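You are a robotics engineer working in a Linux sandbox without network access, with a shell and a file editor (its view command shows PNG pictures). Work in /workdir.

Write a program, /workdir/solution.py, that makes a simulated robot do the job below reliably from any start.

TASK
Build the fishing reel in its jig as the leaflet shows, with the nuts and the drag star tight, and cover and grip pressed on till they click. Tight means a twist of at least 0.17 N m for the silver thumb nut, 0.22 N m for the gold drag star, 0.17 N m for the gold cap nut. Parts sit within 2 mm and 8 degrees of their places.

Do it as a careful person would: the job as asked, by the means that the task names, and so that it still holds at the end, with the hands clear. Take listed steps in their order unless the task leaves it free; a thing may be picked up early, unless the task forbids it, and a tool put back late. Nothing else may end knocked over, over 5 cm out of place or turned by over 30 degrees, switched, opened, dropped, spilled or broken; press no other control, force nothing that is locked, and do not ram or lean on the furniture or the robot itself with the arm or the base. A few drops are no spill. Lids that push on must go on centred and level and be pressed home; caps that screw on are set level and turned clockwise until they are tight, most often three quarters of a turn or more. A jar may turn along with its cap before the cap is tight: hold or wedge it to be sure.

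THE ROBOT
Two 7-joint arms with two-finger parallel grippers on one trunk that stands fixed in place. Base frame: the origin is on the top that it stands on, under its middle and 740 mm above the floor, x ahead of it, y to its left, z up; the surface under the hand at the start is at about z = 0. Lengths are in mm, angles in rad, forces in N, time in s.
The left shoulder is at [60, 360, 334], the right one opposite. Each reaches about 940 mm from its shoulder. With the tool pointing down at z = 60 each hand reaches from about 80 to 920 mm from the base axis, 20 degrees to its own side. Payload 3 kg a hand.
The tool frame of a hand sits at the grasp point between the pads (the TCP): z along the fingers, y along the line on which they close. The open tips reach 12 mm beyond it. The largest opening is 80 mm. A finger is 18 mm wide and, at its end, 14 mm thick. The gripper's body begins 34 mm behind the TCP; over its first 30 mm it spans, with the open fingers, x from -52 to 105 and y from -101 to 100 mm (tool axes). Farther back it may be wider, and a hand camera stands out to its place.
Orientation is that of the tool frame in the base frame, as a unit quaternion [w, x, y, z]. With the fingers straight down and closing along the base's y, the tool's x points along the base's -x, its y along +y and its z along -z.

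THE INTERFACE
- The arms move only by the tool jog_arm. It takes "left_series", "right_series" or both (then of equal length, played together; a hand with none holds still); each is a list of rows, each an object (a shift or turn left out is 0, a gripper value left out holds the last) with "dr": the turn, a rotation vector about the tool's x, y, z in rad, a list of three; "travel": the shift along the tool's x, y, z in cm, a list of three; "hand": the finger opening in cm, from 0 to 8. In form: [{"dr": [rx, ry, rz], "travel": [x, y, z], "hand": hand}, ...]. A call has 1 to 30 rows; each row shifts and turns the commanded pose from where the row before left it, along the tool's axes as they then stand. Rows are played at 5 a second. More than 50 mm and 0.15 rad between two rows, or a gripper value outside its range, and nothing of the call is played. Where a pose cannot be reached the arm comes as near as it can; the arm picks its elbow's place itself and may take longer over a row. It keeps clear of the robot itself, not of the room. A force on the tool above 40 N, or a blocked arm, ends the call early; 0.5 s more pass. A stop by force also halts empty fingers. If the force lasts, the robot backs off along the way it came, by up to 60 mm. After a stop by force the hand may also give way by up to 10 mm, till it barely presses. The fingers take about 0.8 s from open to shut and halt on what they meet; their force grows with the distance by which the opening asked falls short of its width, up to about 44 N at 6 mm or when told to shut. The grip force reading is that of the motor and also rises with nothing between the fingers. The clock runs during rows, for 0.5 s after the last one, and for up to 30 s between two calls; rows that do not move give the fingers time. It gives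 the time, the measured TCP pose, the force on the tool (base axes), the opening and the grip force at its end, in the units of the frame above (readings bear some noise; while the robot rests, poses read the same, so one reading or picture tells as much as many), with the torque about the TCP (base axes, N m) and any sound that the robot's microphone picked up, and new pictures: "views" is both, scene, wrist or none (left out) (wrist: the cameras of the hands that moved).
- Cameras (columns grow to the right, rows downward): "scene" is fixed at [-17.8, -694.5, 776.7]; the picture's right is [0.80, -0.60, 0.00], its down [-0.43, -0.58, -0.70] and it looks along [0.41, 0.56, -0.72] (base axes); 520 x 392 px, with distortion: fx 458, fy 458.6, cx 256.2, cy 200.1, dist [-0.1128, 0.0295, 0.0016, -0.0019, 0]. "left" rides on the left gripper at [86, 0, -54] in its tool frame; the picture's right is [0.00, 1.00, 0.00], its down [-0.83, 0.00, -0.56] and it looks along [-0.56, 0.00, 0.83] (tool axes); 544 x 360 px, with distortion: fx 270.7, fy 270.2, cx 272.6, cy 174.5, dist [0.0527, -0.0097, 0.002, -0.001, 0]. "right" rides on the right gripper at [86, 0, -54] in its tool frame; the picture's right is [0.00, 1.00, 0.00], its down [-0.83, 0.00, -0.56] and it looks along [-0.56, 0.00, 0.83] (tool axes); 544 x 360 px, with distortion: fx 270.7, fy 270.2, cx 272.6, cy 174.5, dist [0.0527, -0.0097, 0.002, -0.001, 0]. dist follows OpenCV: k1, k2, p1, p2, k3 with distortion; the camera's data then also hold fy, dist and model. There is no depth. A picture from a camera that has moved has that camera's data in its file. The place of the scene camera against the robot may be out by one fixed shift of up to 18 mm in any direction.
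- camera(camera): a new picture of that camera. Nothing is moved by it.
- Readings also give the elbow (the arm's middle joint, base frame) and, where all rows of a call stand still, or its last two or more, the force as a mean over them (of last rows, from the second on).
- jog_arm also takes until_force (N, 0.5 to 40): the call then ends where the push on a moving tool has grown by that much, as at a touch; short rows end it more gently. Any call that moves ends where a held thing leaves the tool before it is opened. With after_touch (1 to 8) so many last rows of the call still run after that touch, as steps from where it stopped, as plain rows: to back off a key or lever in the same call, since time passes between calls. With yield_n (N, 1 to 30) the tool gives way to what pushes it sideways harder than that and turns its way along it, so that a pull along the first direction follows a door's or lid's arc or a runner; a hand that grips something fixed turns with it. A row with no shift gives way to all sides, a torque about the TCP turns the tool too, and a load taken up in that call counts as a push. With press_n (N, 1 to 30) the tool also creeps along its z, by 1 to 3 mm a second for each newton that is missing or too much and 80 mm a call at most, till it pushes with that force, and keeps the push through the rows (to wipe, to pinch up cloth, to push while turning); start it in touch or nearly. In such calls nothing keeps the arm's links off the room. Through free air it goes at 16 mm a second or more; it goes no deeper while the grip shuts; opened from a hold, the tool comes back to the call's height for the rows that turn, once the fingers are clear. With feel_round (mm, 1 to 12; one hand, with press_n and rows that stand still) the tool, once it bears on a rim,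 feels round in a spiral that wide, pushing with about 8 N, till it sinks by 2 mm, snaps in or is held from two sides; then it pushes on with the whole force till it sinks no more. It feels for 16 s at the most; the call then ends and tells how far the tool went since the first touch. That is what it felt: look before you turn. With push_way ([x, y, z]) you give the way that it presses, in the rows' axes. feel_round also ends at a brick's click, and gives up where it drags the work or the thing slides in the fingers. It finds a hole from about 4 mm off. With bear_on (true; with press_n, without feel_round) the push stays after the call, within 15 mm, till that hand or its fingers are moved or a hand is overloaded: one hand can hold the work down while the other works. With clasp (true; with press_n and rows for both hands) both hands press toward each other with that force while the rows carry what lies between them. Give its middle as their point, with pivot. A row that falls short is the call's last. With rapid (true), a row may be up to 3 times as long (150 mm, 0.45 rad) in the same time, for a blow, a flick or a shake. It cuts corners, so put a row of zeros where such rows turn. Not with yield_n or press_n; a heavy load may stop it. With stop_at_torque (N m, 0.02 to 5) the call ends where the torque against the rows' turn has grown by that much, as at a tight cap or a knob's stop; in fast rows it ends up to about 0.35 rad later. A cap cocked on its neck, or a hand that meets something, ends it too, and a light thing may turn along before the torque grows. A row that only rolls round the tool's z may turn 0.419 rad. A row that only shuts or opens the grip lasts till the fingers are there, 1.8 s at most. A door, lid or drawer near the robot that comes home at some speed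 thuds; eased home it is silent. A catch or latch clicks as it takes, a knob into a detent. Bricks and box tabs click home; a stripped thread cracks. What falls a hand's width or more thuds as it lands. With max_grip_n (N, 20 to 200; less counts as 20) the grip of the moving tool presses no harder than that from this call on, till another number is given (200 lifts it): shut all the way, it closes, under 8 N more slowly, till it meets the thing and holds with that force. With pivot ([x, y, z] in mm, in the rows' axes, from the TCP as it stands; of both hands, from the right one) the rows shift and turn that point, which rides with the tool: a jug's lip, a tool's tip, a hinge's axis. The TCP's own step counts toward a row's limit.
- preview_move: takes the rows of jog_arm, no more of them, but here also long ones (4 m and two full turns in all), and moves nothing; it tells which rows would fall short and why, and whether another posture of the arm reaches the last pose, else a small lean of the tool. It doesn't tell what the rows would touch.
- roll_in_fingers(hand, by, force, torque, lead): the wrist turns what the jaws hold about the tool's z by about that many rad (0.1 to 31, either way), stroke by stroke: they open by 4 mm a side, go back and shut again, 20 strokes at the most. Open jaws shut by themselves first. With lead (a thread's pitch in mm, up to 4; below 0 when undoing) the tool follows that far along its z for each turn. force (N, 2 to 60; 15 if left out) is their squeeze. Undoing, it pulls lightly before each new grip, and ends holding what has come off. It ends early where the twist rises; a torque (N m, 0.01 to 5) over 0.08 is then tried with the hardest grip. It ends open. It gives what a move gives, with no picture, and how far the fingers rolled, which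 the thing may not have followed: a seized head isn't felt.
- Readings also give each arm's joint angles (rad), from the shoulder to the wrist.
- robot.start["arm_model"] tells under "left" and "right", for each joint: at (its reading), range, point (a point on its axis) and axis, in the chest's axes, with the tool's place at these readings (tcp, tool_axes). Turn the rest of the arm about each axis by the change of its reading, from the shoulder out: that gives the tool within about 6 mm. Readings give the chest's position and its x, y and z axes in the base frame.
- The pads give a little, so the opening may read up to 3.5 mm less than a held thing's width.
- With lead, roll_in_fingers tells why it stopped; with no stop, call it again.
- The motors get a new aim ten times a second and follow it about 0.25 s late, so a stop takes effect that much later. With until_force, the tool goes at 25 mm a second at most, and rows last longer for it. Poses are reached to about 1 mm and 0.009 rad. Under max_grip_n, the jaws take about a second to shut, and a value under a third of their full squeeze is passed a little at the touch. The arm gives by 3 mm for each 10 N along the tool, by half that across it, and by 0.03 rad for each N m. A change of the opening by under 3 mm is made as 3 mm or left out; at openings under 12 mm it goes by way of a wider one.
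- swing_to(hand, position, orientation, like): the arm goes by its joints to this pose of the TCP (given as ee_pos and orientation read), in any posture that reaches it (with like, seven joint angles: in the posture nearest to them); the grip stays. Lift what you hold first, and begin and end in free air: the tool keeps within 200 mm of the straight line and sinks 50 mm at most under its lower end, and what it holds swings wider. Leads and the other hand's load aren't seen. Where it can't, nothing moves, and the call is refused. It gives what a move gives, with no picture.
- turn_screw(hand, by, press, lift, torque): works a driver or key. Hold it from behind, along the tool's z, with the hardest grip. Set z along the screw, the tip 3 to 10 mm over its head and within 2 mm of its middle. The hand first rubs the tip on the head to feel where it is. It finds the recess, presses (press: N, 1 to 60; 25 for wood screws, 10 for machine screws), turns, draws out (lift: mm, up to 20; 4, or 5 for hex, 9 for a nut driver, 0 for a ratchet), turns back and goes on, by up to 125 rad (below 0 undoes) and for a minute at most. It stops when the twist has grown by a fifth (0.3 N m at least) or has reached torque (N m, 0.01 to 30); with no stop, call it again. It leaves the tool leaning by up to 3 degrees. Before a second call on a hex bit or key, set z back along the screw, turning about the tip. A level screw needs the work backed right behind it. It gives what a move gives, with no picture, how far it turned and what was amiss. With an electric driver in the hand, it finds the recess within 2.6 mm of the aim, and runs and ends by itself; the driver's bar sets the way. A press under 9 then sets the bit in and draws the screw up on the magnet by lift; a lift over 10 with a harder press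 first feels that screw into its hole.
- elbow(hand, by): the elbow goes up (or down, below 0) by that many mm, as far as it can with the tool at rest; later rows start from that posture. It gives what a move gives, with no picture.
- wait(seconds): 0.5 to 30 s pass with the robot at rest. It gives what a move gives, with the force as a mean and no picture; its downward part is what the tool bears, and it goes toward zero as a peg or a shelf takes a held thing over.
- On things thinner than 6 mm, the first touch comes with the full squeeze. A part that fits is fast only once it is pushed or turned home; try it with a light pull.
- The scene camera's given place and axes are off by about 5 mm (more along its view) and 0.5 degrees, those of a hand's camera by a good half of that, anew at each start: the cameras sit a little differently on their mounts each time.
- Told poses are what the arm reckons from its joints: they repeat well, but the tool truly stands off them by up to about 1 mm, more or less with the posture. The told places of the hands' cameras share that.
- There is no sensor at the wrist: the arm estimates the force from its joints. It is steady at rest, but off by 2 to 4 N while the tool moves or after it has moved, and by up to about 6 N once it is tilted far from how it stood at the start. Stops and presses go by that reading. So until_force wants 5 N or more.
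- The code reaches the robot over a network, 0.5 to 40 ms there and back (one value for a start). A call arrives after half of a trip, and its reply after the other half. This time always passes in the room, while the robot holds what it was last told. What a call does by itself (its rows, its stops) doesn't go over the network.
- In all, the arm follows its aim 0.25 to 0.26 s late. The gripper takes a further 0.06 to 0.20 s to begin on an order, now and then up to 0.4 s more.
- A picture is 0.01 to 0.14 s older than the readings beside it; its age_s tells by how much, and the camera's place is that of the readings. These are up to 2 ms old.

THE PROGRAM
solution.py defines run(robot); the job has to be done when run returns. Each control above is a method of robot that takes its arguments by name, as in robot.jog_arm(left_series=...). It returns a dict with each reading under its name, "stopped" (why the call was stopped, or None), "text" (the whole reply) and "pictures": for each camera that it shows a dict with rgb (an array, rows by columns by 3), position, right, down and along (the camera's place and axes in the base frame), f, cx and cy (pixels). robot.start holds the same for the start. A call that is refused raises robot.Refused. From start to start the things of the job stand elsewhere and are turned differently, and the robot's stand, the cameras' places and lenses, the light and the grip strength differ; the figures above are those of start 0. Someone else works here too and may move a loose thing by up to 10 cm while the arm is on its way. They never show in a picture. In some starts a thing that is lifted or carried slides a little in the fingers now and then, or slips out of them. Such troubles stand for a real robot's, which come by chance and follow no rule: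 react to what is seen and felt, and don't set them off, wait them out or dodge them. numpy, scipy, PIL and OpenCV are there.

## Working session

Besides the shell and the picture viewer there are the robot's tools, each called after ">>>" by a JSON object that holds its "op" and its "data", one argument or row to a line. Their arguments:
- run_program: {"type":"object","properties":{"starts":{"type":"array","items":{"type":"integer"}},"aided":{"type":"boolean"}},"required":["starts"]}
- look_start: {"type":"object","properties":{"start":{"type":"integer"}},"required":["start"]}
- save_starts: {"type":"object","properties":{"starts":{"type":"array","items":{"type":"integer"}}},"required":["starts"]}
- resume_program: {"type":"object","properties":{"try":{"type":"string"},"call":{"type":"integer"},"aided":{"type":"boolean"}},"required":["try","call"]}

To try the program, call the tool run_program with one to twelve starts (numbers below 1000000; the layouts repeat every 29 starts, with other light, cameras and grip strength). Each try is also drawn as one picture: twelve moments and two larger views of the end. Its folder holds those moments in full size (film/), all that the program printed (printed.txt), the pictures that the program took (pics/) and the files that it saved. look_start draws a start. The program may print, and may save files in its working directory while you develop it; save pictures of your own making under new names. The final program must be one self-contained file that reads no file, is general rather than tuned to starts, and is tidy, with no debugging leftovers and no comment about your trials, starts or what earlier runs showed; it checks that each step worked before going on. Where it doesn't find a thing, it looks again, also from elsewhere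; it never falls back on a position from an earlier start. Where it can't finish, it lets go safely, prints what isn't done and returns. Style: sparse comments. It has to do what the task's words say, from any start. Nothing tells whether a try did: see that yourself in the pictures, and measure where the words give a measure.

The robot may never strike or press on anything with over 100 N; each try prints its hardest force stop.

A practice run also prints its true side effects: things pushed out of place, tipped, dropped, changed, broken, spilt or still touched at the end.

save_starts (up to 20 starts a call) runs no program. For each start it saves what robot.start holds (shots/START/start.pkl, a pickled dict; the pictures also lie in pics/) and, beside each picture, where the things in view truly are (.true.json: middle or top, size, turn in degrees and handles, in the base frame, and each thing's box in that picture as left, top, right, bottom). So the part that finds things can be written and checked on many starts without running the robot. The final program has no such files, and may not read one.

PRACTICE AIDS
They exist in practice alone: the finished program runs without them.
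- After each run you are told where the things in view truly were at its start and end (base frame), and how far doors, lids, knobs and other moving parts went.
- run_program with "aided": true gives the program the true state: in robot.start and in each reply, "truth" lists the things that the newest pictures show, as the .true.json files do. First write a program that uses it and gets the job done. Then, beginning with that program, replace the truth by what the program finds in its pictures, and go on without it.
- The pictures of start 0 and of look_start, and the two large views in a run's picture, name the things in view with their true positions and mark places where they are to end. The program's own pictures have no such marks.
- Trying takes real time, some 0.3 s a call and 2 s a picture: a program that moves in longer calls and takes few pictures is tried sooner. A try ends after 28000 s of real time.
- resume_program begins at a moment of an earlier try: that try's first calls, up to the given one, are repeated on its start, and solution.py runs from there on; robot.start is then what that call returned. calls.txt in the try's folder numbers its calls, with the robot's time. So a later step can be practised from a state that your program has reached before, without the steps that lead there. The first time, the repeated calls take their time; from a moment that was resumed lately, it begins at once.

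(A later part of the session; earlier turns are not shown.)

```bash
cd /workdir/runs; for d in 034_start4[1267] 034_start72; do echo $d; grep -h 'TROUBLE\|SLID\|gone\|FORCE\|END\|Error' $d/log.txt | cut -c1-140; done; echo; grep -v 'found' 034_start44/log.txt | cut -c1-200 | head -60
```

```text
034_start41
[355]    SLID
[1251]    SLID
[1401] END 19 4341.41
034_start42
[373] TROUBLE the left arm has no free way
[663] TROUBLE the nut seems to have been moved
[669]   gone nut (511.63 -263.03 7.04) <-9.6 -95.0 -0.0 y30.0 t0>
[865] TROUBLE the pinion seems to have been moved
[1352] TROUBLE the crank does not go in
[1586]    SLID
[1620] TROUBLE the grip does not go in
[1625]    SLID
[1808] TROUBLE the grip does not go in
[2029] END 19 6317.85
034_start46
[163]    SLID
[370] TROUBLE the nut is not held as it should be
[379]   gone nut (389.42 338.11 17.32) <-72.4 37.9 -0.3 y34.0 t0>
[584]    SLID
[1028] TROUBLE the cover slipped out
[1089] TROUBLE the cover does not go in
[1124] TROUBLE the left arm was stopped: stopped (left hand): the held thing left the tool; the commanded pose is now the measured one
[1626] END 19 5021.28
034_start47
[141] TROUBLE the right arm did not get through: out of reach
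[200] TROUBLE the foot slipped out
[228] TROUBLE the foot seems to have been moved
[238]   gone foot (164.23 88.09 13.06) <-22.2 87.9 -0.1 y-122.0 t90>
[272]    SLID
[1243] TROUBLE the crank does not go in
[1268] TROUBLE the crank slipped out
[1516] END 19 4454.89
034_start72
[330] TROUBLE the nut seems to have been moved
[337]   gone nut (326.06 540.44 7.09) <65.9 31.6 -0.1 y90.0 t0>
[758] TROUBLE the gear cannot be taken hold of
[1206]    SLID
[1213]    SLID
[1464] END 19 4479.03

[39]   survey for None (spool head plate foot crank cover star bush gear cap pillar pillar nut nut pinion steel washer sleeve black washer black washer grip)
[88] mat ((0.00 -596.21) (696.51 600.79)) jig (285.51 0.79) missing () /workdir/runs/034_start44
[89] == STEP 0 bush t 167.00 real 459.08 cpu 130.30 MB 444
[99] plan bush (305.97 231.39 18.02) 0.00 <0.0 -1.4 -0.0 y-24.0 t0> False 0.92 right drop 0.00 hold (0.00 0.00 14.70) lean 0.00 cpu 24.84
[108]   there? 0.72 0.63 1.00 False 0
[108]   pick shift (0.46 -0.47 0.11) tilt 0.00 <-0.4 -0.9 -0.1 y-24.0 t0> q (0.75 2.00) (0.36 0.38 0.30 0.33)
[111]   gap 21.20 22 18.60 (0.02 -0.13 -0.17) (0.20 0.50 1.90)
[112]    held (-2.04 0.08 0.39) px 2.70 (0.54 0.58 0.49 0.22) true <0.4 -0.8 0.1 y-24.0 t0>
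[117]    held (-0.04 -0.07 -0.16) px 0.51 (0.60 0.16 0.16 0.16) true <0.5 -0.7 -0.3 y-50.0 t0>
[119]   set down (420.00 90.79 0.00) -0.17
[125] plan bush (420.27 91.44 8.08) 0.00 <-0.3 -0.4 -0.1 y-50.0 t0> False 0.15 left drop 0.00 hold (0.00 0.00 14.70) lean 0.00 cpu 16.92
[135]   there? 0.78 0.74 1.00 False 0
[135]   pick shift (-0.50 -0.23 0.18) tilt 0.00 <0.2 -0.2 -0.3 y-50.0 t0> q (0.76 2.00) (0.34 0.40 0.44 0.30)
[138]   gap 21.40 22 18.50 (0.10 0.05 0.56) (-0.30 -0.10 0.90)
[139]    held (-2.09 -0.15 0.40) px 2.63 (0.60 0.69 0.62 0.23) true <0.3 -0.1 0.3 y-50.0 t0>
[145]    held (0.02 0.02 -0.16) px 0.36 (0.55 0.23 0.23 0.23) true <0.1 0.6 0.8 y-91.0 t0>
[147]   set down (180.00 -104.21 0.00) 0.36
[154] plan bush (180.90 -104.32 8.10) 0.00 <-0.9 -0.7 -0.1 y-91.0 t0> False 0.08 left drop 0.00 hold (0.00 0.00 14.70) lean 0.00 cpu 21.55
[159]   there? 0.78 0.73 1.00 False 0
[159]   pick shift (-0.43 0.22 0.23) tilt 0.00 <-0.5 -0.9 -0.3 y-91.0 t0> q (0.77 2.00) (0.45 0.33 0.33 0.46)
[162]   gap 21.20 22 17.70 (0.14 0.33 -0.07) (0.90 -0.20 0.80)
[163]    held (-2.10 0.14 0.47) px 2.55 (0.55 0.69 0.69 0.21) true <-0.3 0.7 0.3 y-91.0 t0>
[167]    held (-0.06 -0.09 -0.04) px 0.31 (0.55 0.17 0.17 0.18) true <0.0 0.5 0.4 y-140.0 t0>
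[169]   set down (180.00 -104.21 0.00) 0.23
[175] plan bush (180.62 -104.57 8.03) 0.00 <-0.6 -0.4 -0.0 y-141.0 t0> False 0.06 left drop 0.00 hold (0.00 0.00 14.70) lean 0.00 cpu 22.31
[182]   there? 0.79 0.81 1.00 False 0
[182]   pick shift (0.01 0.22 0.23) tilt 0.00 <-0.6 -0.7 -0.3 y-141.0 t0> q (0.79 2.00) (0.55 0.41 0.36 0.37)
[185]   gap 21.10 22 17.80 (0.19 0.05 -0.24) (-0.90 0.60 0.70)
[186]    held (-3.06 0.22 0.87) px 3.23 (0.61 0.67 0.70 0.19) true <0.1 -0.9 0.3 y-140.0 t0>
[186]    SLID
[189]    held (-0.24 -0.15 0.28) px 0.48 (0.76 0.24 0.24 0.23) true <2.8 -1.0 -0.3 y-136.0 t0>
[191]   set down (180.00 -104.21 0.00) -0.74
[198] plan bush (177.04 -102.83 8.01) 0.00 <-0.0 -1.2 -0.0 y-136.0 t0> False 0.09 left drop 0.00 hold (0.00 0.00 14.70) lean 0.00 cpu 20.78
[203]   there? 0.80 0.78 1.00 False 0
[203]   pick shift (0.29 -0.03 0.32) tilt 0.00 <-0.3 -1.1 -0.3 y-136.0 t0> q (0.79 2.00) (0.40 0.50 0.35 0.41)
[206]   gap 21.20 22 17.80 (-0.14 -0.02 0.14) (0.50 -1.20 0.60)
[207]    held (-2.20 0.07 0.63) px 2.31 (0.57 0.70 0.67 0.23) true <-0.7 1.0 0.3 y-136.0 t0>
[212]    held (-0.04 -0.08 -0.50) px 1.32 (0.58 0.24 0.24 0.20) true <0.0 0.6 0.1 y112.0 t0>
[214]   set down (180.00 -104.21 0.00) 0.34
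[222] plan bush (180.88 -104.38 8.09) 0.00 <-0.9 -0.6 -0.1 y112.0 t0> False 0.08 left drop 0.00 hold (0.00 0.00 14.70) lean 0.00 cpu 34.10
[231]   there? 0.76 0.74 1.00 False 0
[231]   pick shift (-0.31 -0.05 0.29) tilt 0.00 <-0.6 -0.6 -0.4 y112.0 t0> q (0.78 2.00) (0.49 0.31 0.36 0.28)
[234]   gap 21.40 22 18.40 (0.36 -0.10 0.28) (-0.50 -0.50 1.80)
[235]    held (-2.15 -0.15 0.20) px 3.23 (0.59 0.67 0.67 0.34) true <0.8 0.3 0.4 y112.0 t1>
[235]    SLID
[238]    held (-0.26 0.05 0.38) px 0.52 (0.76 0.29 0.29 0.20) true <3.3 0.8 0.5 y137.0 t1>
[240]   set down (180.00 -104.21 0.00) 0.08
[246] plan bush (180.60 -106.94 8.08) 0.00 <-0.6 -0.1 -0.1 y137.0 t0> False 0.06 left drop 0.00 hold (0.00 0.00 14.70) lean 0.00 cpu 26.30
[252]   there? 0.81 0.74 1.00 False 0
[252]   pick shift (0.01 0.15 0.20) tilt 0.00 <-0.6 -0.2 -0.3 y137.0 t0> q (0.79 2.00) (0.43 0.42 0.45 0.34)
[255]   gap 21.40 22 18.00 (-0.18 0.31 0.47) (0.70 0.70 0.40)
[256]    held (-3.01 -0.08 0.69) px 3.49 (0.61 0.68 0.71 0.28) true <0.2 0.3 0.3 y137.0 t0>
[256]    SLID
[259]    held (-0.11 -0.03 0.15) px 0.21 (0.78 0.25 0.24 0.26) true <3.3 0.5 -0.3 y109.0 t0>
[261]   set down (180.00 -104.21 0.00) -0.23
[271] plan bush (179.02 -106.46 8.06) 0.00 <-1.0 -1.5 -0.1 y109.0 t0> False 0.06 left drop 0.00 hold (0.00 0.00 14.70) lean 0.00 cpu 30.84
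[280]   there? 0.80 0.82 1.00 False 0
[280]   pick shift (0.07 -0.49 0.24) tilt 0.00 <-1.1 -1.1 -0.3 y109.0 t0> q (0.81 2.00) (0.38 0.33 0.46 0.31)
[283]   gap 21.40 22 18.30 (0.28 -0.70 -0.00) (0.40 -1.20 1.70)
[284]    held (-2.17 0.03 0.39) px 2.75 (0.60 0.71 0.62 0.21) true <1.0 0.3 0.3 y108.0 t0>
```

```bash
cd /workdir/runs; sed -n '/STEP 1 /,$p' 034_start74/log.txt | cut -c1-200 | head -70
```

```text
[144] == STEP 1 spool t 274.10 real 620.66 cpu 145.75 MB 463
[154] plan spool (248.91 227.55 54.86) 17.23 <-0.9 -0.5 -0.9 y-179.0 t18> True 0.46 right drop 0.00 hold (0.00 0.00 87.50) lean 15.00 cpu 0.58
[160]   there? 0.83 0.66 1.00 False 0
[160]   pick shift (-0.67 -0.05 -0.09) tilt 17.34 <-0.2 -0.5 -0.8 y-179.0 t18> q (0.69 1.92) (0.28 0.34 0.28 0.36 0.37)
[163]   gap 6.50 6.20 36.70 (0.14 0.11 0.13) (1.10 0.40 -0.30)
[164]    held (0.03 0.35 0.01) px 0.72 (0.70 0.49 0.49 0.22) true <0.1 -0.5 0.7 y-179.0 t18>
[167] TROUBLE the spool slipped out
[177]   found spool (150.54 171.49 34.91) 90.60 1444.74 <0.5 -0.5 1.1 y87.0 t90>
[188]   review nut (185.14 269.42 7.04) (181.34 296.14 6.97)
[188] TROUBLE the nut was moved
[197] plan spool (151.42 170.48 36.11) 90.04 <-0.4 0.5 -0.1 y87.0 t90> False 11.20 right drop 3.00 hold (-9.00 0.00 71.50) lean -60.00 cpu 9.15
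[208]   there? 0.72 0.70 1.00 False 0
[208]   pick shift (-0.01 -0.11 0.81) tilt 90.11 <-0.4 0.6 -0.9 y87.0 t90> q (0.73 2.00) (0.27 0.33 0.30 0.33 0.37)
[211]   gap 70.20 71 19.10 (-0.05 -0.25 0.45) (0.10 -0.60 0.40)
[212]    held (0.30 0.47 0.20) px 1.99 (0.56 0.39 0.28 0.25) true <-1.4 0.3 1.5 y86.0 t89>
[218] TROUBLE the right arm was stopped: stopped (right hand): the held thing left the tool; the commanded pose is now the measured one
[228]   survey for spool (spool)
[284]   survey for spool (spool)
[340]   survey for spool (spool)
[393]   survey for spool (spool)
[451]   survey for spool (spool)
[507]   survey for spool (spool)
[560]   survey for spool (spool)
[618]   survey for spool (spool)
[674]   survey for spool (spool)
[727]   survey for spool (spool)
[785]   survey for spool (spool)
[841]   survey for spool (spool)
[894]   survey for spool (spool)
[952]   survey for spool (spool)
[1008]   survey for spool (spool)
[1061]   survey for spool (spool)
[1119]   survey for spool (spool)
[1175]   survey for spool (spool)
[1230] Traceback (most recent call last):
  File "solution.py", line 2282, in run
    checkpoint(bench); Fitting(STEPS[DEV['step']],bench).complete(); flush(); DEV['step']+=1
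                       ~~~~~~~~~~~~~~~~~~~~~~~~~~~~~~~~~~~~~~~~~~^^
  File "solution.py", line 1952, in complete
    raise trouble or Trouble(f"the {self.kind} does not go into its place")
<run_path>.Trouble: the spool does not go into its place

[1232] END 1 2160.87
```

```bash
cd /workdir; awk '$1>=160 && $1<=228' runs/034_start74/trace.txt | cut -c1-250 | sed 's/.like.: .([^)]*).//' ; python3 dev/show.py 034_start74 | sed -n '8,24p'
```

```text
161 309.1 right jog_arm {'right_series': 2, 'until_force': '12'} -> (236.50 226.90 106.40) q (1.47 0.49 -0.18 2.06 0.13 0.50 1.54) F (1.10 1.90 0.80) gap 20.2 {'head pan, tilt': [0.361, 1.14]} 
162 310.4 right jog_arm {'right_series': 4, 'until_force': '8'} -> (235.80 227.60 94.30) q (1.46 0.52 -0.18 2.05 0.13 0.47 1.53) F (2.00 -0.70 -0.20) gap 20.2 {'head pan, tilt': [0.361, 1.14]} 
163 311.9 right jog_arm {'right_series': 1, 'max_grip_n': '20'} -> (235.70 227.40 94.50) q (1.46 0.52 -0.18 2.06 0.13 0.47 1.53) F (1.10 0.40 -0.30) gap 6.5 {'head pan, tilt': [0.361, 1.14]} 
165 313.4 right jog_arm {'right_series': 4} -> (235.00 227.10 139.30) q (1.48 0.43 -0.20 2.06 0.10 0.56 1.55) F (3.70 0.40 -0.90) gap 6.5 {'head pan, tilt': [0.361, 1.14]} 
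166 315.3 right swing_to {'position': '(235.27 226.89 189.33)', } -> (235.90 227.40 187.90) q (1.55 0.34 -0.28 2.05 0.11 0.66 1.54) F (0.50 -0.20 -1.00) gap 0.0 {'head pan, tilt': [0.361, 1.14]} stopped 
167 317.2 right swing_to {'position': '(286.31 100.23 263.41)', } -> (286.40 100.10 263.50) q (1.08 0.05 -0.04 2.17 0.27 1.07 0.89) F (3.70 -0.10 0.90) gap 0.0 {'head pan, tilt': [0.361, 1.14]} 
168 318.7 left wait {'seconds': '1.00'} -> (320.10 360.20 660.00) q (0.00 -0.70 -0.00 1.83 0.00 2.01 0.00) F (-0.90 0.10 -1.80) gap 28.1 {'head pan, tilt': [0.361, 1.14]} 
169 320.2 right wait {'seconds': '1.00'} -> (286.40 100.10 263.20) q (1.08 0.05 -0.04 2.17 0.27 1.07 0.90) F (3.70 -0.80 0.70) gap 0.0 {'head pan, tilt': [0.361, 1.14]} 
170 321.1 right jog_arm {'right_series': 1, 'max_grip_n': '20'} -> (286.40 100.10 263.20) q (1.08 0.05 -0.04 2.17 0.27 1.07 0.90) F (3.60 -0.80 0.70) gap 13.0 {'head pan, tilt': [0.361, 1.14]} 
171 322.0 right jog_arm {'right_series': 1, 'until_force': '15'} -> (286.30 100.10 273.60) q (1.08 0.04 -0.04 2.16 0.26 1.10 0.90) F (4.00 -0.50 1.20) gap 13.0 {'head pan, tilt': [0.361, 1.14]} 
172 323.7 right swing_to {'position': '(302.58 90.70 220.06)', } -> (302.70 90.60 219.60) q (1.01 0.09 -0.07 2.28 0.64 0.94 1.04) F (3.90 -0.10 -0.20) gap 13.0 {'head pan, tilt': [0.361, 1.14]} 
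174 327.0 right swing_to {'position': '(286.30 18.08 204.29)', } -> (286.30 18.10 204.80) q (1.02 -0.11 0.02 2.57 -0.01 0.69 -0.53) F (2.10 0.70 0.70) gap 13.0 {'head pan, tilt': [0.361, 1.14]} 
176 330.2 right swing_to {'position': '(368.32 100.10 204.29)', } -> (368.00 100.30 204.40) q (0.29 0.24 0.70 2.19 -0.23 0.78 -2.00) F (2.30 -2.70 1.60) gap 13.0 {'head pan, tilt': [0.361, 1.14]} 
178 333.1 right swing_to {'position': '(275.27 131.79 172.30)', } -> (275.20 131.60 171.80) q (0.80 0.22 0.35 2.26 -0.03 0.69 -1.72) F (2.60 0.40 0.00) gap 13.0 {'head pan, tilt': [0.361, 1.14]} 
179 334.6 right swing_to {'position': '(193.08 146.92 156.69)', } -> (193.10 146.50 157.20) q (1.28 0.20 0.02 2.33 0.16 0.59 -1.45) F (1.90 -1.40 -2.10) gap 13.0 {'head pan, tilt': [0.361, 1.14]} 
181 336.2 right swing_to {'position': '(180.41 98.00 207.27)', } -> (180.50 98.20 207.00) q (1.27 -0.04 0.03 2.48 0.15 0.68 -1.44) F (2.90 -1.20 1.50) gap 13.0 {'head pan, tilt': [0.361, 1.14]} 
182 339.5 right swing_to {'position': '(150.54 164.54 166.05)', } -> (150.30 164.70 166.20) q (1.02 0.16 0.36 2.50 0.01 0.16 -3.35) F (3.10 -0.80 -0.70) gap 13.0 {'head pan, tilt': [0.361, 1.14]} 
184 344.2 right swing_to {'position': '(401.87 -55.61 283.41)', } -> (401.70 -55.70 283.20) q (0.55 -0.28 0.19 2.56 0.01 0.70 -1.64) F (1.50 -1.60 -0.10) gap 13.0 {'head pan, tilt': [0.361, 1.14]} 
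185 347.2 right swing_to {'position': '(390.00 -330.00 380.00)', } -> (390.00 -330.50 380.20) q (0.08 -0.72 0.01 2.60 0.00 1.26 0.09) F (2.50 -0.30 1.00) gap 13.0 {'head pan, tilt': [0.361, 1.14]} 
186 349.6 right swing_to {'position': '(433.66 -62.66 282.19)', } -> (433.70 -62.00 281.90) q (0.39 -0.04 0.32 2.22 -0.10 1.16 -1.09) F (2.10 1.30 1.00) gap 13.0 {'head pan, tilt': [0.361, 1.14]} 
187 351.9 right swing_to {'position': '(217.33 210.05 141.19)', } -> (217.20 210.10 140.70) q (0.59 0.65 0.73 1.83 -0.21 1.07 -2.27) F (3.10 0.10 -0.50) gap 13.0 {'head pan, tilt': [0.361, 1.14]} 
189 355.5 left wait {'seconds': '1.00'} -> (320.10 360.20 660.00) q (0.00 -0.70 -0.00 1.83 0.00 2.01 0.00) F (-0.70 0.60 -1.60) gap 28.1 {'head pan, tilt': [0.361, 1.14]} 
190 357.0 right wait {'seconds': '1.00'} -> (217.60 209.90 141.00) q (0.59 0.65 0.73 1.83 -0.21 1.07 -2.27) F (3.20 0.10 -0.30) gap 13.0 {'head pan, tilt': [0.361, 1.14]} 
191 359.4 right swing_to {'position': '(194.03 146.46 157.87)', } -> (194.00 146.30 158.50) q (1.29 0.19 0.01 2.33 0.17 0.60 -1.46) F (3.50 -0.70 -0.80) gap 13.0 {'head pan, tilt': [0.361, 1.14]} 
193 363.2 right swing_to {'position': '(151.49 164.07 167.22)', } -> (151.70 164.30 166.90) q (0.97 0.16 0.41 2.50 0.01 0.15 -3.36) F (3.60 -1.00 -0.20) gap 13.0 {'head pan, tilt': [0.361, 1.14]} 
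195 365.5 right swing_to {'position': '(143.74 114.77 297.38)', } -> (144.10 114.90 297.20) q (1.65 -0.29 -0.27 2.59 -0.03 0.50 -3.31) F (2.00 -2.90 0.90) gap 13.0 {'head pan, tilt': [0.361, 1.14]} 
196 372.2 right swing_to {'position': '(112.93 104.23 142.36)', } -> (113.10 104.60 142.10) q (1.33 0.09 0.03 2.63 -0.84 0.14 1.13) F (1.40 -1.00 -1.30) gap 13.0 {'head pan, tilt': [0.361, 1.14]} 
198 384.4 right jog_arm {'right_series': 1, 'max_grip_n': '20'} -> (113.00 104.70 142.10) q (1.33 0.09 0.03 2.63 -0.85 0.15 1.14) F (1.90 -1.90 -0.10) gap 79.9 {'head pan, tilt': [0.361, 1.14]} 
199 386.1 right swing_to {'position': '(292.21 61.18 262.96)', } -> (292.70 60.40 263.10) q (1.07 -0.17 0.04 2.51 -0.41 0.66 1.00) F (0.90 1.30 -2.20) gap 79.9 {'head pan, tilt': [0.361, 1.14]} 
200 387.5 right swing_to {'position': '(330.00 -40.00 380.00)', } -> (330.40 -39.90 380.40) q (0.85 -0.43 0.01 2.38 0.01 1.19 0.86) F (2.70 1.20 -0.60) gap 79.9 {'head pan, tilt': [0.361, 1.14]} 
201 389.2 right swing_to {'position': '(313.73 43.58 267.86)', } -> (313.90 43.70 267.40) q (1.11 -0.15 0.03 2.48 -0.73 0.82 0.31) F (1.20 -2.60 2.00) gap 79.9 {'head pan, tilt': [0.361, 1.14]} 
202 390.9 right swing_to {'position': '(150.56 93.47 129.55)', } -> (149.90 93.20 129.50) q (1.38 0.12 0.04 2.56 -1.48 0.48 -0.24) F (1.10 -1.00 0.80) gap 79.9 {'head pan, tilt': [0.361, 1.14]} 
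204 392.7 right swing_to {'position': '(314.13 42.88 268.09)', } -> (314.90 42.10 267.80) q (1.09 -0.16 0.05 2.48 -0.73 0.83 0.31) F (1.10 0.20 1.70) gap 79.9 {'head pan, tilt': [0.361, 1.14]} 
205 394.4 right swing_to {'position': '(330.00 -40.00 380.00)', } -> (329.60 -39.70 380.30) q (0.90 -0.43 -0.02 2.39 -0.01 1.18 0.88) F (3.40 -0.40 1.40) gap 79.9 {'head pan, tilt': [0.361, 1.14]} 
206 396.0 right swing_to {'position': '(311.11 86.33 258.86)', } -> (311.50 86.10 258.20) q (1.08 -0.03 0.10 2.35 -0.70 0.86 0.32) F (1.50 -1.10 -0.10) gap 79.9 {'head pan, tilt': [0.361, 1.14]} 
207 397.7 right swing_to {'position': '(125.56 168.47 89.55)', } -> (125.60 168.30 89.20) q (1.43 0.37 0.07 2.31 -1.43 0.54 -0.22) F (0.80 -1.30 1.00) gap 79.9 {'head pan, tilt': [0.361, 1.14]} 
209 399.9 right jog_arm {'right_series': 2, 'until_force': '12'} -> (125.50 167.70 57.40) q (1.45 0.46 0.04 2.28 -1.64 0.53 0.04) F (0.30 -1.50 2.40) gap 79.9 {'head pan, tilt': [0.361, 1.14]} 
210 401.2 right jog_arm {'right_series': 4, 'until_force': '8'} -> (125.70 168.00 44.60) q (1.45 0.49 0.04 2.26 -1.67 0.53 0.07) F (1.40 -1.00 1.00) gap 79.9 {'head pan, tilt': [0.361, 1.14]} 
211 402.5 right jog_arm {'right_series': 1, 'max_grip_n': '20'} -> (125.70 168.20 44.80) q (1.45 0.49 0.04 2.26 -1.67 0.53 0.07) F (0.10 -0.60 0.40) gap 70.2 {'head pan, tilt': [0.361, 1.14]} 
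213 404.0 right jog_arm {'right_series': 4} -> (125.40 167.90 89.60) q (1.43 0.37 0.06 2.32 -1.56 0.53 -0.06) F (1.10 -1.80 -1.40) gap 69.8 {'head pan, tilt': [0.361, 1.14]} 
214 405.7 right jog_arm {'right_series': 3, 'until_force': '15'} -> (125.80 167.70 120.20) q (1.42 0.29 0.08 2.35 -1.48 0.53 -0.15) F (0.90 -2.20 -2.00) gap 69.8 {'head pan, tilt': [0.361, 1.14]} 
215 407.4 right jog_arm {'right_series': 3, 'until_force': '15'} -> (125.80 167.20 150.10) q (1.41 0.21 0.09 2.38 -1.39 0.54 -0.25) F (1.00 -0.40 -1.40) gap 69.8 {'head pan, tilt': [0.361, 1.14]} 
216 409.1 right jog_arm {'right_series': 3, 'until_force': '15'} -> (125.30 167.00 179.80) q (1.40 0.13 0.11 2.40 -1.29 0.55 -0.35) F (-0.50 -1.40 -1.70) gap 69.8 {'head pan, tilt': [0.361, 1.14]} 
217 410.6 right jog_arm {'right_series': 3, 'until_force': '15'} -> (125.50 167.20 197.80) q (1.39 0.09 0.12 2.41 -1.24 0.56 -0.41) F (1.10 -1.30 -1.20) gap 69.8 {'head pan, tilt': [0.361, 1.14]} 
218 413.5 right swing_to {'position': '(272.84 -20.29 179.39)', } -> (266.90 24.40 182.80) q (1.15 0.03 0.05 2.44 -0.50 0.96 -1.55) F (1.60 -0.80 0.20) gap 55.4 {'head pan, tilt': [0.361, 1.14]} stopped
219 415.0 left wait {'seconds': '1.00'} -> (320.10 360.20 660.00) q (0.00 -0.70 -0.00 1.83 0.00 2.01 0.00) F (-0.70 0.00 0.30) gap 28.1 {'head pan, tilt': [0.361, 1.14]} 
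220 416.5 right wait {'seconds': '1.00'} -> (266.60 25.70 182.80) q (1.16 0.04 0.06 2.44 -0.50 0.96 -1.56) F (1.30 -0.40 0.40) gap 0.0 {'head pan, tilt': [0.361, 1.14]} 
221 417.4 right jog_arm {'right_series': 1, 'max_grip_n': '20'} -> (266.60 25.70 182.80) q (1.16 0.04 0.06 2.44 -0.50 0.96 -1.56) F (1.30 -0.30 0.50) gap 13.0 {'head pan, tilt': [0.361, 1.14]} 
222 418.3 right jog_arm {'right_series': 1, 'until_force': '15'} -> (266.10 25.70 193.20) q (1.15 0.01 0.06 2.43 -0.49 0.98 -1.57) F (0.70 -1.40 1.20) gap 13.0 {'head pan, tilt': [0.361, 1.14]} 
223 420.0 right swing_to {'position': '(294.32 9.41 218.37)', } -> (294.50 9.10 218.40) q (1.07 -0.14 -0.00 2.56 -0.36 0.76 -1.28) F (2.00 -0.70 0.50) gap 13.0 {'head pan, tilt': [0.361, 1.14]} 
225 423.8 right swing_to {'position': '(195.07 -15.31 204.29)', } -> (195.10 -15.20 204.60) q (1.17 -0.32 0.03 2.79 0.02 0.68 0.66) F (1.90 1.20 0.40) gap 13.0 {'head pan, tilt': [0.361, 1.14]} 
227 425.9 right swing_to {'position': '(237.88 41.99 218.37)', } -> (238.50 41.90 218.40) q (1.06 -0.14 0.03 2.56 0.38 0.75 1.33) F (3.60 -1.30 -0.80) gap 13.0 {'head pan, tilt': [0.361, 1.14]} 
45 left [289.4 100.   55.7] [('held', ['bush'])]
46 left [341.9  99.7 129.1] [('host', ['tail plate']), ('check', ['bush'])]
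47 left [300.6 100.2 105.9] [('host', ['tail plate']), ('check', ['bush'])]
48 right [273.7 184.  176.5] [('inspect', ['spool'])]
49 right [256.2 226.8 185.9] [('inspect', ['spool'])]
50 right [291.9 252.3 175.9] [('inspect', ['spool'])]
51 right [311.8 277.3 149.9] [('pick', ['spool'])]
52 right [236.5 228.2 139.6] [('pick', ['spool'])]
53 right [235.7 227.4  94.5] [('held', ['spool'])]
60 right [194.  146.3 158.5] [('inspect', ['spool'])]
61 right [151.7 164.3 166.9] [('inspect', ['spool'])]
62 right [113.1 104.6 142.1] [('inspect', ['spool'])]
63 right [149.9  93.2 129.5] [('pick', ['spool'])]
64 right [125.6 168.3  89.2] [('pick', ['spool'])]
65 right [125.7 168.2  44.8] [('held', ['spool'])]
```

```bash
cd /workdir/runs; sed -n '/STEP 14 /,/STEP 15/p' 034_start46/log.txt | grep -v press | cut -c1-190; sed -n '/STEP 16 /,/STEP 17/p' 034_start47/log.txt | cut -c1-190
```

```text
[1005] == STEP 14 cover t 1568.30 real 2820.95 cpu 375.46 MB 442
[1011] plan cover (415.08 2.00 12.52) 0.00 <0.9 -2.0 0.5 y-89.0 t0> True 4.98 left drop 0.00 hold (0.00 0.00 31.00) lean 30.00 cpu 26.41
[1020]   there? 0.72 0.53 1.00 False 0
[1020]   pick shift (0.66 -0.02 0.22) tilt 0.00 <0.3 -2.0 0.3 y-89.0 t0> q (0.66 2.00) (0.34 0.21 0.34 0.34)
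[1023]   gap 42.50 43 18.20 (-0.14 -0.16 -0.04) (-1.30 1.00 -1.60)
[1024]    held (0.16 0.16 -0.39) px 0.73 (0.68 0.34 0.34 0.33) true <0.3 -1.8 -0.1 y-89.0 t0>
[1028] TROUBLE the cover slipped out
[1037]   found cover (417.94 -81.70 17.79) 90.72 927.03 <0.1 -0.3 1.2 y-13.0 t90>
[1044] plan cover (416.90 -81.34 18.52) 90.58 <1.1 -0.7 0.5 y-13.0 t90> True 8.12 left drop 0.00 hold (4.42 -8.46 17.50) lean 60.00 cpu 12.34
[1051]   there? 0.70 0.65 1.00 False 0
[1051]   pick shift (0.07 -0.77 0.85) tilt 90.07 <1.0 0.1 -0.4 y-13.0 t90> q (0.74 2.00) (0.21 0.20 0.19 0.35 0.39)
[1054]   gap 55.40 57 17.70 (0.01 -0.59 0.04) (-0.60 0.90 -0.50)
[1055]    held (-0.39 0.41 -0.10) px 1.51 (0.58 0.37 0.38 0.40) true <-0.8 0.9 0.9 y-13.0 t90>
[1061]    held (0.53 0.29 0.13) px 1.72 (0.72 0.59 0.59 0.58) true <-0.0 0.3 0.6 y86.0 t180>
[1061]   host frame (-0.52 -0.36 0.11) (-0.01 0.07 -0.02) (0.32 0.19 0.26 0.14 0.17) yaw -3.42 <-0.3 0.6 0.1 y-93.0 t0>
[1063]    held (0.44 0.34 -0.01) px 1.48 (0.71 0.60 0.59 0.56) true <0.3 1.0 1.2 y86.0 t180>
[1064]    lower 21.61 (-3.30 -0.20 1.60) True 
[1088]    felt nothing
[1089]   inserted (0.25 -0.60 21.51) drop 0.00 inside 12.80
[1089] TROUBLE the cover does not go in
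[1097]    held (0.51 0.34 0.20) px 1.84 (0.82 0.51 0.53 0.52) true <-0.3 0.8 1.5 y31.0 t155>
[1099]   set down (381.72 168.98 19.04) 0.75
[1110] plan cover (387.91 162.14 22.44) 180.00 <0.1 -0.1 0.6 y35.0 t180> False 8.16 left drop 3.00 hold (3.00 0.00 7.00) lean 30.00 cpu 19.88
[1116]   there? 0.71 0.44 1.00 False 0
[1116]   pick shift (0.12 -0.52 0.61) tilt 180.00 <-0.0 0.4 -0.0 y35.0 t180> q (0.54 1.97) (0.30 0.33 0.38 0.31 0.25)
[1119]   gap 42.90 43 19.10 (-0.25 -0.19 -0.26) (-1.60 -0.30 -0.60)
[1120]    held (-0.34 -0.12 -0.17) px 1.16 (0.81 0.42 0.09 0.03) true <-0.3 0.0 0.2 y35.0 t180>
[1124] TROUBLE the left arm was stopped: stopped (left hand): the held thing left the tool; the commanded pose is now the measured one
[1134]   found cover (397.32 212.68 22.40) 0.00 1164.37 <-0.3 -0.7 0.6 y-7.0 t0>
[1139] plan cover (397.00 212.43 22.46) 0.00 <-0.0 -0.4 0.5 y-7.0 t0> True 5.10 left drop 0.00 hold (0.00 0.00 31.00) lean 30.00 cpu 21.39
[1147]   there? 0.78 0.69 1.00 False 0
[1147]   pick shift (0.36 -0.23 0.42) tilt 0.00 <-0.4 -0.2 0.1 y-7.0 t0> q (0.68 2.00) (0.53 0.38 0.44 0.44)
[1150]   gap 42.50 43 18.10 (-0.22 0.06 -0.15) (-1.40 -0.40 -0.70)
[1151]    held (-0.03 0.21 -0.44) px 1.11 (0.69 0.34 0.34 0.28) true <-0.2 0.6 -0.3 y-7.0 t0>
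[1158]    held (-0.34 -0.33 0.25) px 0.89 (0.82 0.74 0.73 0.50) true <-0.6 -0.5 0.1 y-93.0 t0>
[1158]   host frame (0.31 0.51 0.30) (0.01 -0.01 0.30) (0.35 0.24 0.21 0.15 0.14) yaw -3.12 <0.4 0.1 -0.2 y-93.0 t0>
[1160]    held (-0.50 -0.19 0.39) px 0.54 (0.78 0.68 0.68 0.48) true <-0.3 0.0 0.1 y-93.0 t0>
[1161]    lower 1.68 (-2.00 -1.70 4.10) False 
[1162]   inserted (0.22 -0.49 1.68) drop 0.00 inside 12.80
[1186]   host frame (0.01 -0.29 -0.50) (-0.03 -0.07 0.01) (0.32 0.19 0.20 0.13 0.13) yaw -3.11 <0.5 0.4 0.4 y-93.0 t0>
[1186]   check (0.35 4.21 5.67 7.63) (0.84 0.50 0.45 0.41) 0 (-0.23 -0.22 0.35) true <0.2 -0.4 -0.5 y-93.0 t0>
[1187] == STEP 15 star t 1904.90 real 3634.63 cpu 491.00 MB 442
[1185] == STEP 16 crank t 1947.10 real 3387.35 cpu 471.55 MB 446
[1193] plan crank (285.10 -385.62 23.62) 11.44 <-0.1 -0.4 -0.6 y51.0 t14> True 4.43 right drop 0.00 hold (14.00 0.00 15.50) lean 30.00 cpu 15.27
[1204]   there? 0.66 0.86 0.91 False 0
[1204]   pick shift (0.29 -0.37 0.45) tilt 11.07 <-0.4 -0.0 -1.1 y51.0 t14> q (0.83 1.90) (0.17 0.20 0.23 0.47 0.38)
[1207]   gap 17.30 18 16.80 (-0.10 0.02 0.00) (1.80 1.40 3.40)
[1208]    held (0.10 -0.04 -0.31) px 1.91 (0.77 0.59 0.52 0.47) true <-0.4 -0.5 1.0 y51.0 t14>
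[1215]    held (0.02 -0.05 -0.10) px 0.73 (0.48 0.35 0.32 0.35) true <-0.0 -0.7 1.3 y87.0 t5>
[1215]   host frame (0.61 0.33 0.43) (-0.01 0.03 0.11) (0.33 0.30 0.27 0.14 0.14) yaw -3.15 <-1.3 0.2 0.6 y-93.0 t0>
[1217]    held (0.05 0.12 0.24) px 1.30 (0.47 0.28 0.42 0.41) true <-0.1 -0.9 1.3 y87.0 t5>
[1218]    lower 12.15 (2.00 1.10 1.90) True 
[1242]    felt nothing
[1243]   inserted (0.79 0.32 14.15) drop 0.00 inside 5.50
[1243] TROUBLE the crank does not go in
[1249]    held (0.13 0.07 -0.05) px 0.38 (0.49 0.30 0.31 0.34) true <-2.1 -0.4 2.3 y89.0 t12>
[1251]   set down (396.50 4.56 0.00) 1.75
[1258] plan crank (419.57 3.13 14.87) 0.00 <0.4 0.9 0.1 y91.0 t0> True 2.33 right drop 0.00 hold (11.00 0.00 17.00) lean 15.00 cpu 7.53
[1263]   there? 0.92 0.96 1.00 False 0
[1263]   pick shift (0.49 0.04 0.13) tilt 0.00 <-0.1 0.8 -0.0 y91.0 t0> q (0.94 1.97) (0.39 0.43 0.41 0.43)
[1266]   gap 17.50 18 17.30 (0.03 0.10 0.06) (0.80 0.60 2.90)
[1267]    held (0.06 0.16 -0.54) px 2.35 (0.71 0.45 0.46 0.46) true <-0.1 0.1 -0.0 y91.0 t0>
[1268] TROUBLE the crank slipped out
[1281]   found crank (423.69 6.73 14.84) 0.00 1063.68 <0.3 0.3 0.2 y86.0 t0>
[1285] plan crank (423.98 7.20 14.83) 0.00 <0.0 -0.2 0.2 y86.0 t0> True 2.36 right drop 0.00 hold (11.00 0.00 17.00) lean 15.00 cpu 7.22
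[1294]   there? 0.81 0.93 1.00 False 0
[1294]   pick shift (0.14 -0.19 0.29) tilt 0.00 <-0.1 -0.0 -0.1 y86.0 t0> q (0.92 2.00) (0.26 0.34 0.43 0.39)
[1297]   gap 17.50 18 17.80 (-0.07 -0.17 -0.15) (1.90 0.70 2.10)
[1298]    held (0.17 0.35 -0.30) px 1.77 (0.70 0.40 0.42 0.39) true <-0.1 0.3 0.1 y86.0 t0>
[1304]    held (0.15 -0.17 0.24) px 1.98 (0.56 0.43 0.43 0.30) true <0.8 0.3 0.1 y-93.0 t0>
[1304]   host frame (-0.26 0.01 0.20) (0.01 0.00 -0.06) (0.31 0.25 0.26 0.13 0.12) yaw -3.21 <-1.1 0.2 0.4 y-93.0 t0>
[1306]    held (0.24 -0.08 0.14) px 2.21 (0.74 0.56 0.56 0.17) true <1.0 0.1 -0.2 y-93.0 t0>
[1307]    lower 0.07 (2.00 2.40 1.50) False 
[1307]   inserted (0.10 0.49 3.07) drop 0.00 inside 5.50
[1313]   host frame (-0.24 0.22 -0.86) (0.00 0.08 0.06) (0.31 0.27 0.25 0.13 0.13) yaw -3.15 <-0.9 0.0 1.2 y-93.0 t0>
[1313]   check (0.27 4.56 8.51 5.94) (0.39 0.35 0.30 0.32) 0 (-0.17 -0.10 0.27) true <1.6 0.7 -1.5 y-92.0 t15>
[1314] == STEP 17 cap t 2160.20 real 3746.27 cpu 525.18 MB 446
```

```bash
cd /workdir/runs; sed -n '/STEP 16 /,/STEP 17/p' 034_start42/log.txt | cut -c1-190; sed -n '/STEP 18 /,$p' 034_start42/log.txt | grep -v 'press\|there\|gap'| cut -c1-170
```

```text
[1270] == STEP 16 crank t 2083.40 real 3503.49 cpu 472.42 MB 444
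[1275] plan crank (219.79 8.00 16.19) 5.00 <0.2 2.0 -1.2 y98.0 t0> False 9.63 left drop 0.00 hold (64.30 1.93 25.50) lean 0.00 cpu 97.44
[1286]   there? 0.91 0.60 0.82 False 0
[1286]   pick shift (-0.07 0.93 -0.62) tilt 3.89 <0.3 1.1 -0.6 y98.0 t0> q (0.89 1.76) (0.31 0.29 0.55 0.43)
[1289]   gap 5.20 5.60 22.00 (0.19 -0.33 -0.25) (2.00 -0.90 2.90)
[1290]    held (-0.49 0.36 -0.27) px 1.50 (0.62 0.51 0.53 0.50) true <-1.7 -0.1 -0.4 y98.0 t4>
[1298]    held (-0.77 0.56 -0.13) px 2.02 (0.54 -0.09 -0.09 -0.11) true <-1.5 -0.3 0.3 y-29.0 t0>
[1300]   set down (468.25 408.62 0.00) 0.35
[1306] plan crank (480.94 427.31 14.86) 0.00 <0.1 -0.3 0.1 y-29.0 t0> True 3.26 left drop 0.00 hold (11.00 0.00 17.00) lean 15.00 cpu 7.45
[1312]   there? 0.78 0.72 1.00 False 0
[1312]   pick shift (0.18 -0.44 0.30) tilt 0.00 <-0.1 0.1 -0.2 y-29.0 t0> q (0.69 2.00) (0.41 0.24 0.38 0.44)
[1315]   gap 17.10 18 16.50 (0.15 0.27 0.36) (0.80 -1.00 2.50)
[1316]    held (0.09 -0.06 -0.69) px 2.15 (0.85 0.52 0.50 0.57) true <0.0 -0.5 0.2 y-29.0 t0>
[1324]    held (0.39 0.25 0.33) px 2.02 (0.72 0.28 0.59 0.59) true <0.4 -0.0 0.4 y87.0 t0>
[1324]   host frame (-0.12 1.00 0.86) (-0.03 0.03 -0.19) (0.42 0.37 0.30 0.18 0.20) yaw -3.28 <-0.5 -0.1 0.0 y-93.0 t0>
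[1326]    held (0.28 0.15 -0.15) px 0.63 (0.82 0.31 0.31 0.32) true <0.6 0.1 -0.1 y87.0 t0>
[1327]    lower 13.01 (-0.30 -0.80 2.10) True 
[1351]    felt nothing
[1352]   inserted (1.19 0.11 16.31) drop 0.00 inside 5.50
[1352] TROUBLE the crank does not go in
[1358]    held (0.24 0.24 -0.41) px 1.32 (0.82 0.29 0.29 0.30) true <0.3 -0.1 -0.2 y90.0 t1>
[1360]   set down (456.50 428.97 0.00) 0.11
[1368] plan crank (480.55 429.07 14.85) 0.00 <-0.6 -0.1 0.1 y90.0 t0> True 3.28 left drop 0.00 hold (11.00 0.00 17.00) lean 15.00 cpu 6.69
[1373]   there? 0.87 0.88 1.00 False 0
[1373]   pick shift (-0.13 0.03 0.29) tilt 0.00 <-0.4 -0.1 -0.1 y90.0 t0> q (0.92 1.90) (0.44 0.47 0.54 0.55)
[1376]   gap 17.40 18 16.70 (0.29 0.02 0.38) (1.00 -1.90 3.80)
[1377]    held (0.17 0.20 -1.04) px 3.27 (0.90 0.59 0.56 0.54) true <-0.4 0.1 0.0 y90.0 t0>
[1383]    held (0.30 -0.14 0.19) px 1.61 (0.85 0.27 0.27 0.26) true <0.2 0.0 -0.4 y-94.0 t0>
[1383]   host frame (0.12 -0.12 0.35) (-0.02 0.02 0.26) (0.40 0.31 0.36 0.20 0.20) yaw -3.02 <-0.6 0.1 -0.3 y-93.0 t0>
[1385]    held (0.19 -0.05 0.30) px 1.79 (0.93 0.33 0.34 0.34) true <0.3 -0.0 -0.0 y-93.0 t0>
[1386]    lower 0.29 (-0.60 0.30 -0.30) False 
[1386]   inserted (0.19 -0.15 3.29) drop 0.00 inside 5.50
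[1392]   host frame (-0.11 0.06 -0.78) (-0.05 -0.14 0.16) (0.36 0.30 0.33 0.20 0.19) yaw -2.85 <-0.4 -0.0 0.5 y-93.0 t0>
[1392]   check (0.29 3.30 4.79 6.22 7.35) (0.45 0.43 0.41 0.39 0.37) 0 (-0.30 -0.20 0.29) true <2.2 -0.9 -2.4 y-93.0 t15>
[1393] == STEP 17 cap t 2309.60 real 3928.80 cpu 604.41 MB 444
[1533] == STEP 18 grip t 2535.10 real 4490.20 cpu 635.24 MB 444
[1546] plan grip (160.26 -22.39 14.30) 95.71 - False 4.84 left drop 0.00 hold (-9.00 0.00 14.50) lean -75.00 cpu 57.60
[1553]   pick shift (0.09 0.31 -0.20) tilt 95.91 - q (0.43 2.00) (0.19 0.21 0.21 0.23 0.20)
[1557]    held (-0.07 0.07 -0.01) px 0.64 (0.36 0.19 0.18 0.17) true -
[1562]    held (-0.12 0.05 0.44) px 0.97 (0.45 0.32 0.30 0.25) true -
[1564]   set down (142.00 -7.17 13.40) 1.11
[1573] plan grip (150.24 -19.67 14.76) 85.90 - True 2.35 left drop 0.00 hold (-3.00 0.00 20.50) lean -45.00 cpu 5.22
[1582]   pick shift (-0.05 0.28 -0.29) tilt 86.13 - q (0.45 2.00) (0.29 0.27 0.35 0.32 0.20)
[1586]    held (-8.25 -0.02 -0.22) px 15.09 (0.31 0.30 0.27 0.39) true -
[1586]    SLID
[1592]    held (-0.13 0.05 -0.02) px 0.33 (0.47 0.29 0.19 0.26) true -
[1592]   host crank (-0.42 0.23 0.66) (0.02 0.02 -3.04) (0.29 0.31 0.09 0.06 0.03) yaw -5.17 <0.2 1.4 0.1 y-95.0 t0>
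[1594]    held (0.04 0.04 0.02) px 0.16 (0.48 0.25 0.22 0.33) true -
[1595]    lower 24.72 (-1.90 -0.90 0.20) True 
[1619]    felt nothing
[1620]   inserted (0.67 -0.11 24.12) drop 0.00 inside 20.00
[1620] TROUBLE the grip does not go in
[1625]    held (-5.33 0.04 6.05) px 8.03 (0.29 0.53 0.50 0.51) true -
[1625]    SLID
[1627]   set down (360.00 20.43 1.65) -1.33
[1638] plan grip (359.09 7.78 14.51) 7.52 - True 0.19 right drop 0.00 hold (0.00 0.00 25.00) lean 0.00 cpu 1.26
[1648]   pick shift (-0.45 -0.15 0.01) tilt 8.60 - q (0.49 2.00) (0.20 0.22 0.33 0.12 0.22)
[1652]    held (0.07 -0.14 0.08) px 0.47 (0.42 0.31 0.31 0.26) true -
[1658]    held (0.17 0.08 -0.14) px 0.24 (0.54 0.30 0.26 0.27) true -
[1658]   host crank (-0.89 0.05 0.87) (0.01 -0.00 -0.04) (0.44 0.07 0.09 0.02 0.03) yaw -5.21 <1.1 1.3 -0.7 y-95.0 t0>
[1660]    held (0.15 0.08 -0.14) px 0.29 (0.49 0.29 0.29 0.29) true -
[1661]    lower 19.34 (0.10 -1.50 0.70) True 
[1662]   inserted (-0.00 0.13 19.24) drop 0.00 inside 20.00
[1693]   host crank (-0.05 -0.12 -0.96) (0.00 0.00 0.11) (0.48 0.33 0.17 0.06 0.10) yaw -5.10 <1.1 1.4 0.2 y-95.0 t0>
[1693]   check (-0.21 5.87 4.42 7.52) (-0.07 -0.04 -0.06 -0.08) 0 (0.04 0.08 -0.21) true -
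[1697]   host crank (0.35 0.85 0.26) (-0.01 -0.01 0.05) (0.52 0.40 0.52 0.10 0.05) yaw -5.05 <0.8 0.5 -0.0 y-95.0 t0>
[1697]   check (-0.34 25.52 23.98 26.98 28.55) (-0.10 -0.08 -0.10 -0.11 -0.12) 0 (0.41 0.52 -0.34) true -
[1703]   found grip (427.63 192.18 14.19) 95.62 200.11 -
[1717] plan grip (424.09 191.89 13.97) 94.21 - False 6.41 left drop 0.00 hold (-9.00 0.00 10.00) lean -90.00 cpu 18.25
[1727]   pick shift (1.02 0.19 0.79) tilt 94.04 - q (0.56 2.00) (0.17 0.21 0.18 0.38 0.37)
[1731]    held (0.34 -0.05 -0.84) px 1.59 (0.43 0.39 0.26 0.20) true -
[1737]    held (0.64 0.03 0.13) px 1.44 (0.60 0.40 0.39 0.22) true -
[1739]   set down (344.00 23.97 13.40) 1.47
[1752] plan grip (360.03 23.37 16.19) 53.13 - True 1.67 left drop 0.00 hold (-3.00 0.00 23.50) lean -30.00 cpu 4.12
[1760]   pick shift (0.28 0.04 0.11) tilt 52.24 - q (0.42 2.00) (0.23 0.22 0.25 0.12 0.16)
[1764]    held (-0.77 -0.13 -0.02) px 1.80 (0.41 0.35 0.29 0.28) true -
[1770]    held (-0.77 -0.09 0.11) px 1.28 (0.44 0.27 0.27 0.24) true -
[1770]   host crank (0.17 -0.43 -0.08) (0.02 0.01 0.23) (0.34 0.14 0.13 0.05 0.05) yaw -4.82 <0.6 0.9 0.1 y-95.0 t0>
[1772]    held (-0.39 -0.01 -0.15) px 1.23 (0.52 0.33 0.33 0.31) true -
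[1773]    lower 23.47 (-0.80 -1.90 2.20) True 
[1781]    felt (0.82 -1.75) (-0.30 -1.10 1.80)
[1783]    lower 21.07 (-0.30 -0.40 2.70) True 
[1807]    felt nothing
[1808]   inserted (0.62 -0.75 20.27) drop 0.00 inside 20.00
[1808] TROUBLE the grip does not go in
[1813]    held (-0.13 -0.08 0.06) px 0.28 (0.31 0.21 0.19 0.18) true -
[1815]   set down (150.01 -21.04 0.00) 0.37
[1824] plan grip (143.37 -11.89 14.93) 93.98 - False 7.79 left drop 3.00 hold (-3.00 0.00 14.50) lean -60.00 cpu 93.97
[1830]   pick shift (0.11 -0.16 0.13) tilt 93.54 - q (0.60 1.96) (0.34 0.31 0.33 0.29)
[1834]    held (0.11 0.15 -0.08) px 0.53 (0.41 0.18 0.29 0.16) true -
[1841]    held (1.06 0.05 -0.56) px 0.55 (0.45 0.14 0.14 0.13) true -
[1843]   set down (360.00 7.97 13.40) 1.95
[1853] plan grip (358.10 24.86 14.54) 92.88 - False 5.81 right drop 0.00 hold (3.00 0.00 16.00) lean 75.00 cpu 81.82
[1864]   pick shift (-0.45 -0.30 -0.76) tilt 90.00 - q (0.57 2.00) (0.19 0.33 0.18 0.29 0.25)
[1868]    held (-0.19 -0.04 -0.17) px 0.72 (0.47 0.33 0.28 0.31) true -
[1871]    held (-0.00 -0.10 -0.37) px 1.18 (0.76 0.22 0.22 0.16) true -
[1873]   set down (360.00 7.97 13.38) 0.41
[1885] plan grip (360.43 23.64 14.04) 93.39 - False 5.46 right drop 0.00 hold (3.00 0.00 16.00) lean 75.00 cpu 85.14
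[1892]   pick shift (-0.10 0.31 -0.36) tilt 90.00 - q (0.57 2.00) (0.28 0.29 0.27 0.27 0.26)
[1896]    held (-0.35 0.06 -0.19) px 1.07 (0.48 0.42 0.30 0.30) true -
[1902]    held (-0.72 -0.09 -0.08) px 1.46 (0.57 0.18 0.17 0.14) true -
[1904]   set down (352.00 37.83 13.38) 0.19
[1913] plan grip (361.34 21.76 14.42) 85.03 - False 3.82 right drop 0.00 hold (-3.00 0.00 20.50) lean -75.00 cpu 64.45
[1922]   pick shift (0.19 0.13 -0.07) tilt 85.26 - q (0.47 2.00) (0.23 0.20 0.20 0.17 0.21)
[1926]    held (0.04 0.05 0.13) px 0.41 (0.40 0.25 0.25 0.17) true -
[1932]    held (-0.07 -0.06 0.39) px 1.12 (0.43 0.33 0.24 0.15) true -
[1934]   set down (352.00 37.83 13.40) 1.77
[1946] plan grip (358.89 21.82 13.80) 91.68 - False 4.32 left drop 0.00 hold (-9.00 0.00 19.00) lean -75.00 cpu 63.68
[1957]   pick shift (0.25 0.75 0.44) tilt 91.78 - q (0.58 2.00) (0.15 0.26 0.27 0.34 0.31)
[1961]    held (0.03 -0.19 -0.73) px 1.96 (0.55 0.48 0.47 0.24) true -
[1966]    held (0.39 0.30 -0.23) px 0.86 (0.55 0.32 0.26 0.32) true -
[1968]   set down (360.00 39.97 13.40) 0.43
[1979] plan grip (360.30 24.03 15.08) 92.02 - True 3.22 left drop 0.00 hold (-6.00 0.00 23.50) lean -60.00 cpu 9.71
[1988]   pick shift (0.12 -0.38 0.23) tilt 91.56 - q (0.65 2.00) (0.34 0.30 0.45 0.34 0.35)
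[1992]    held (-0.40 0.17 -0.10) px 1.24 (0.53 0.39 0.23 0.21) true -
[1998]    held (-0.63 0.03 1.24) px 2.04 (0.45 0.46 0.37 0.35) true -
[1998]   host crank (-0.22 -0.86 -0.33) (-0.00 -0.00 0.39) (0.30 0.19 0.09 0.04 0.04) yaw -4.42 <0.8 0.6 0.4 y-95.0 t0>
[2000]    held (-0.49 -0.02 0.71) px 1.06 (0.59 0.41 0.52 0.34) true -
[2001]    lower 1.69 (-0.40 -3.90 7.20) False 
[2002]   inserted (0.56 -0.57 1.69) drop 0.00 inside 20.00
[2024]   host crank (0.41 0.63 0.04) (0.00 -0.00 -0.31) (0.66 0.13 0.22 0.10 0.10) yaw -4.73 <0.4 0.1 0.3 y-95.0 t0>
[2024]   check (0.46 4.47 6.04 7.48) (0.77 0.35 0.33 0.32) 0 (1.05 0.10 0.46) true -
[2025] == STEP 19 grip t 3447.40 real 6313.10 cpu 1208.17 MB 445
[2029] END 19 6317.85
```

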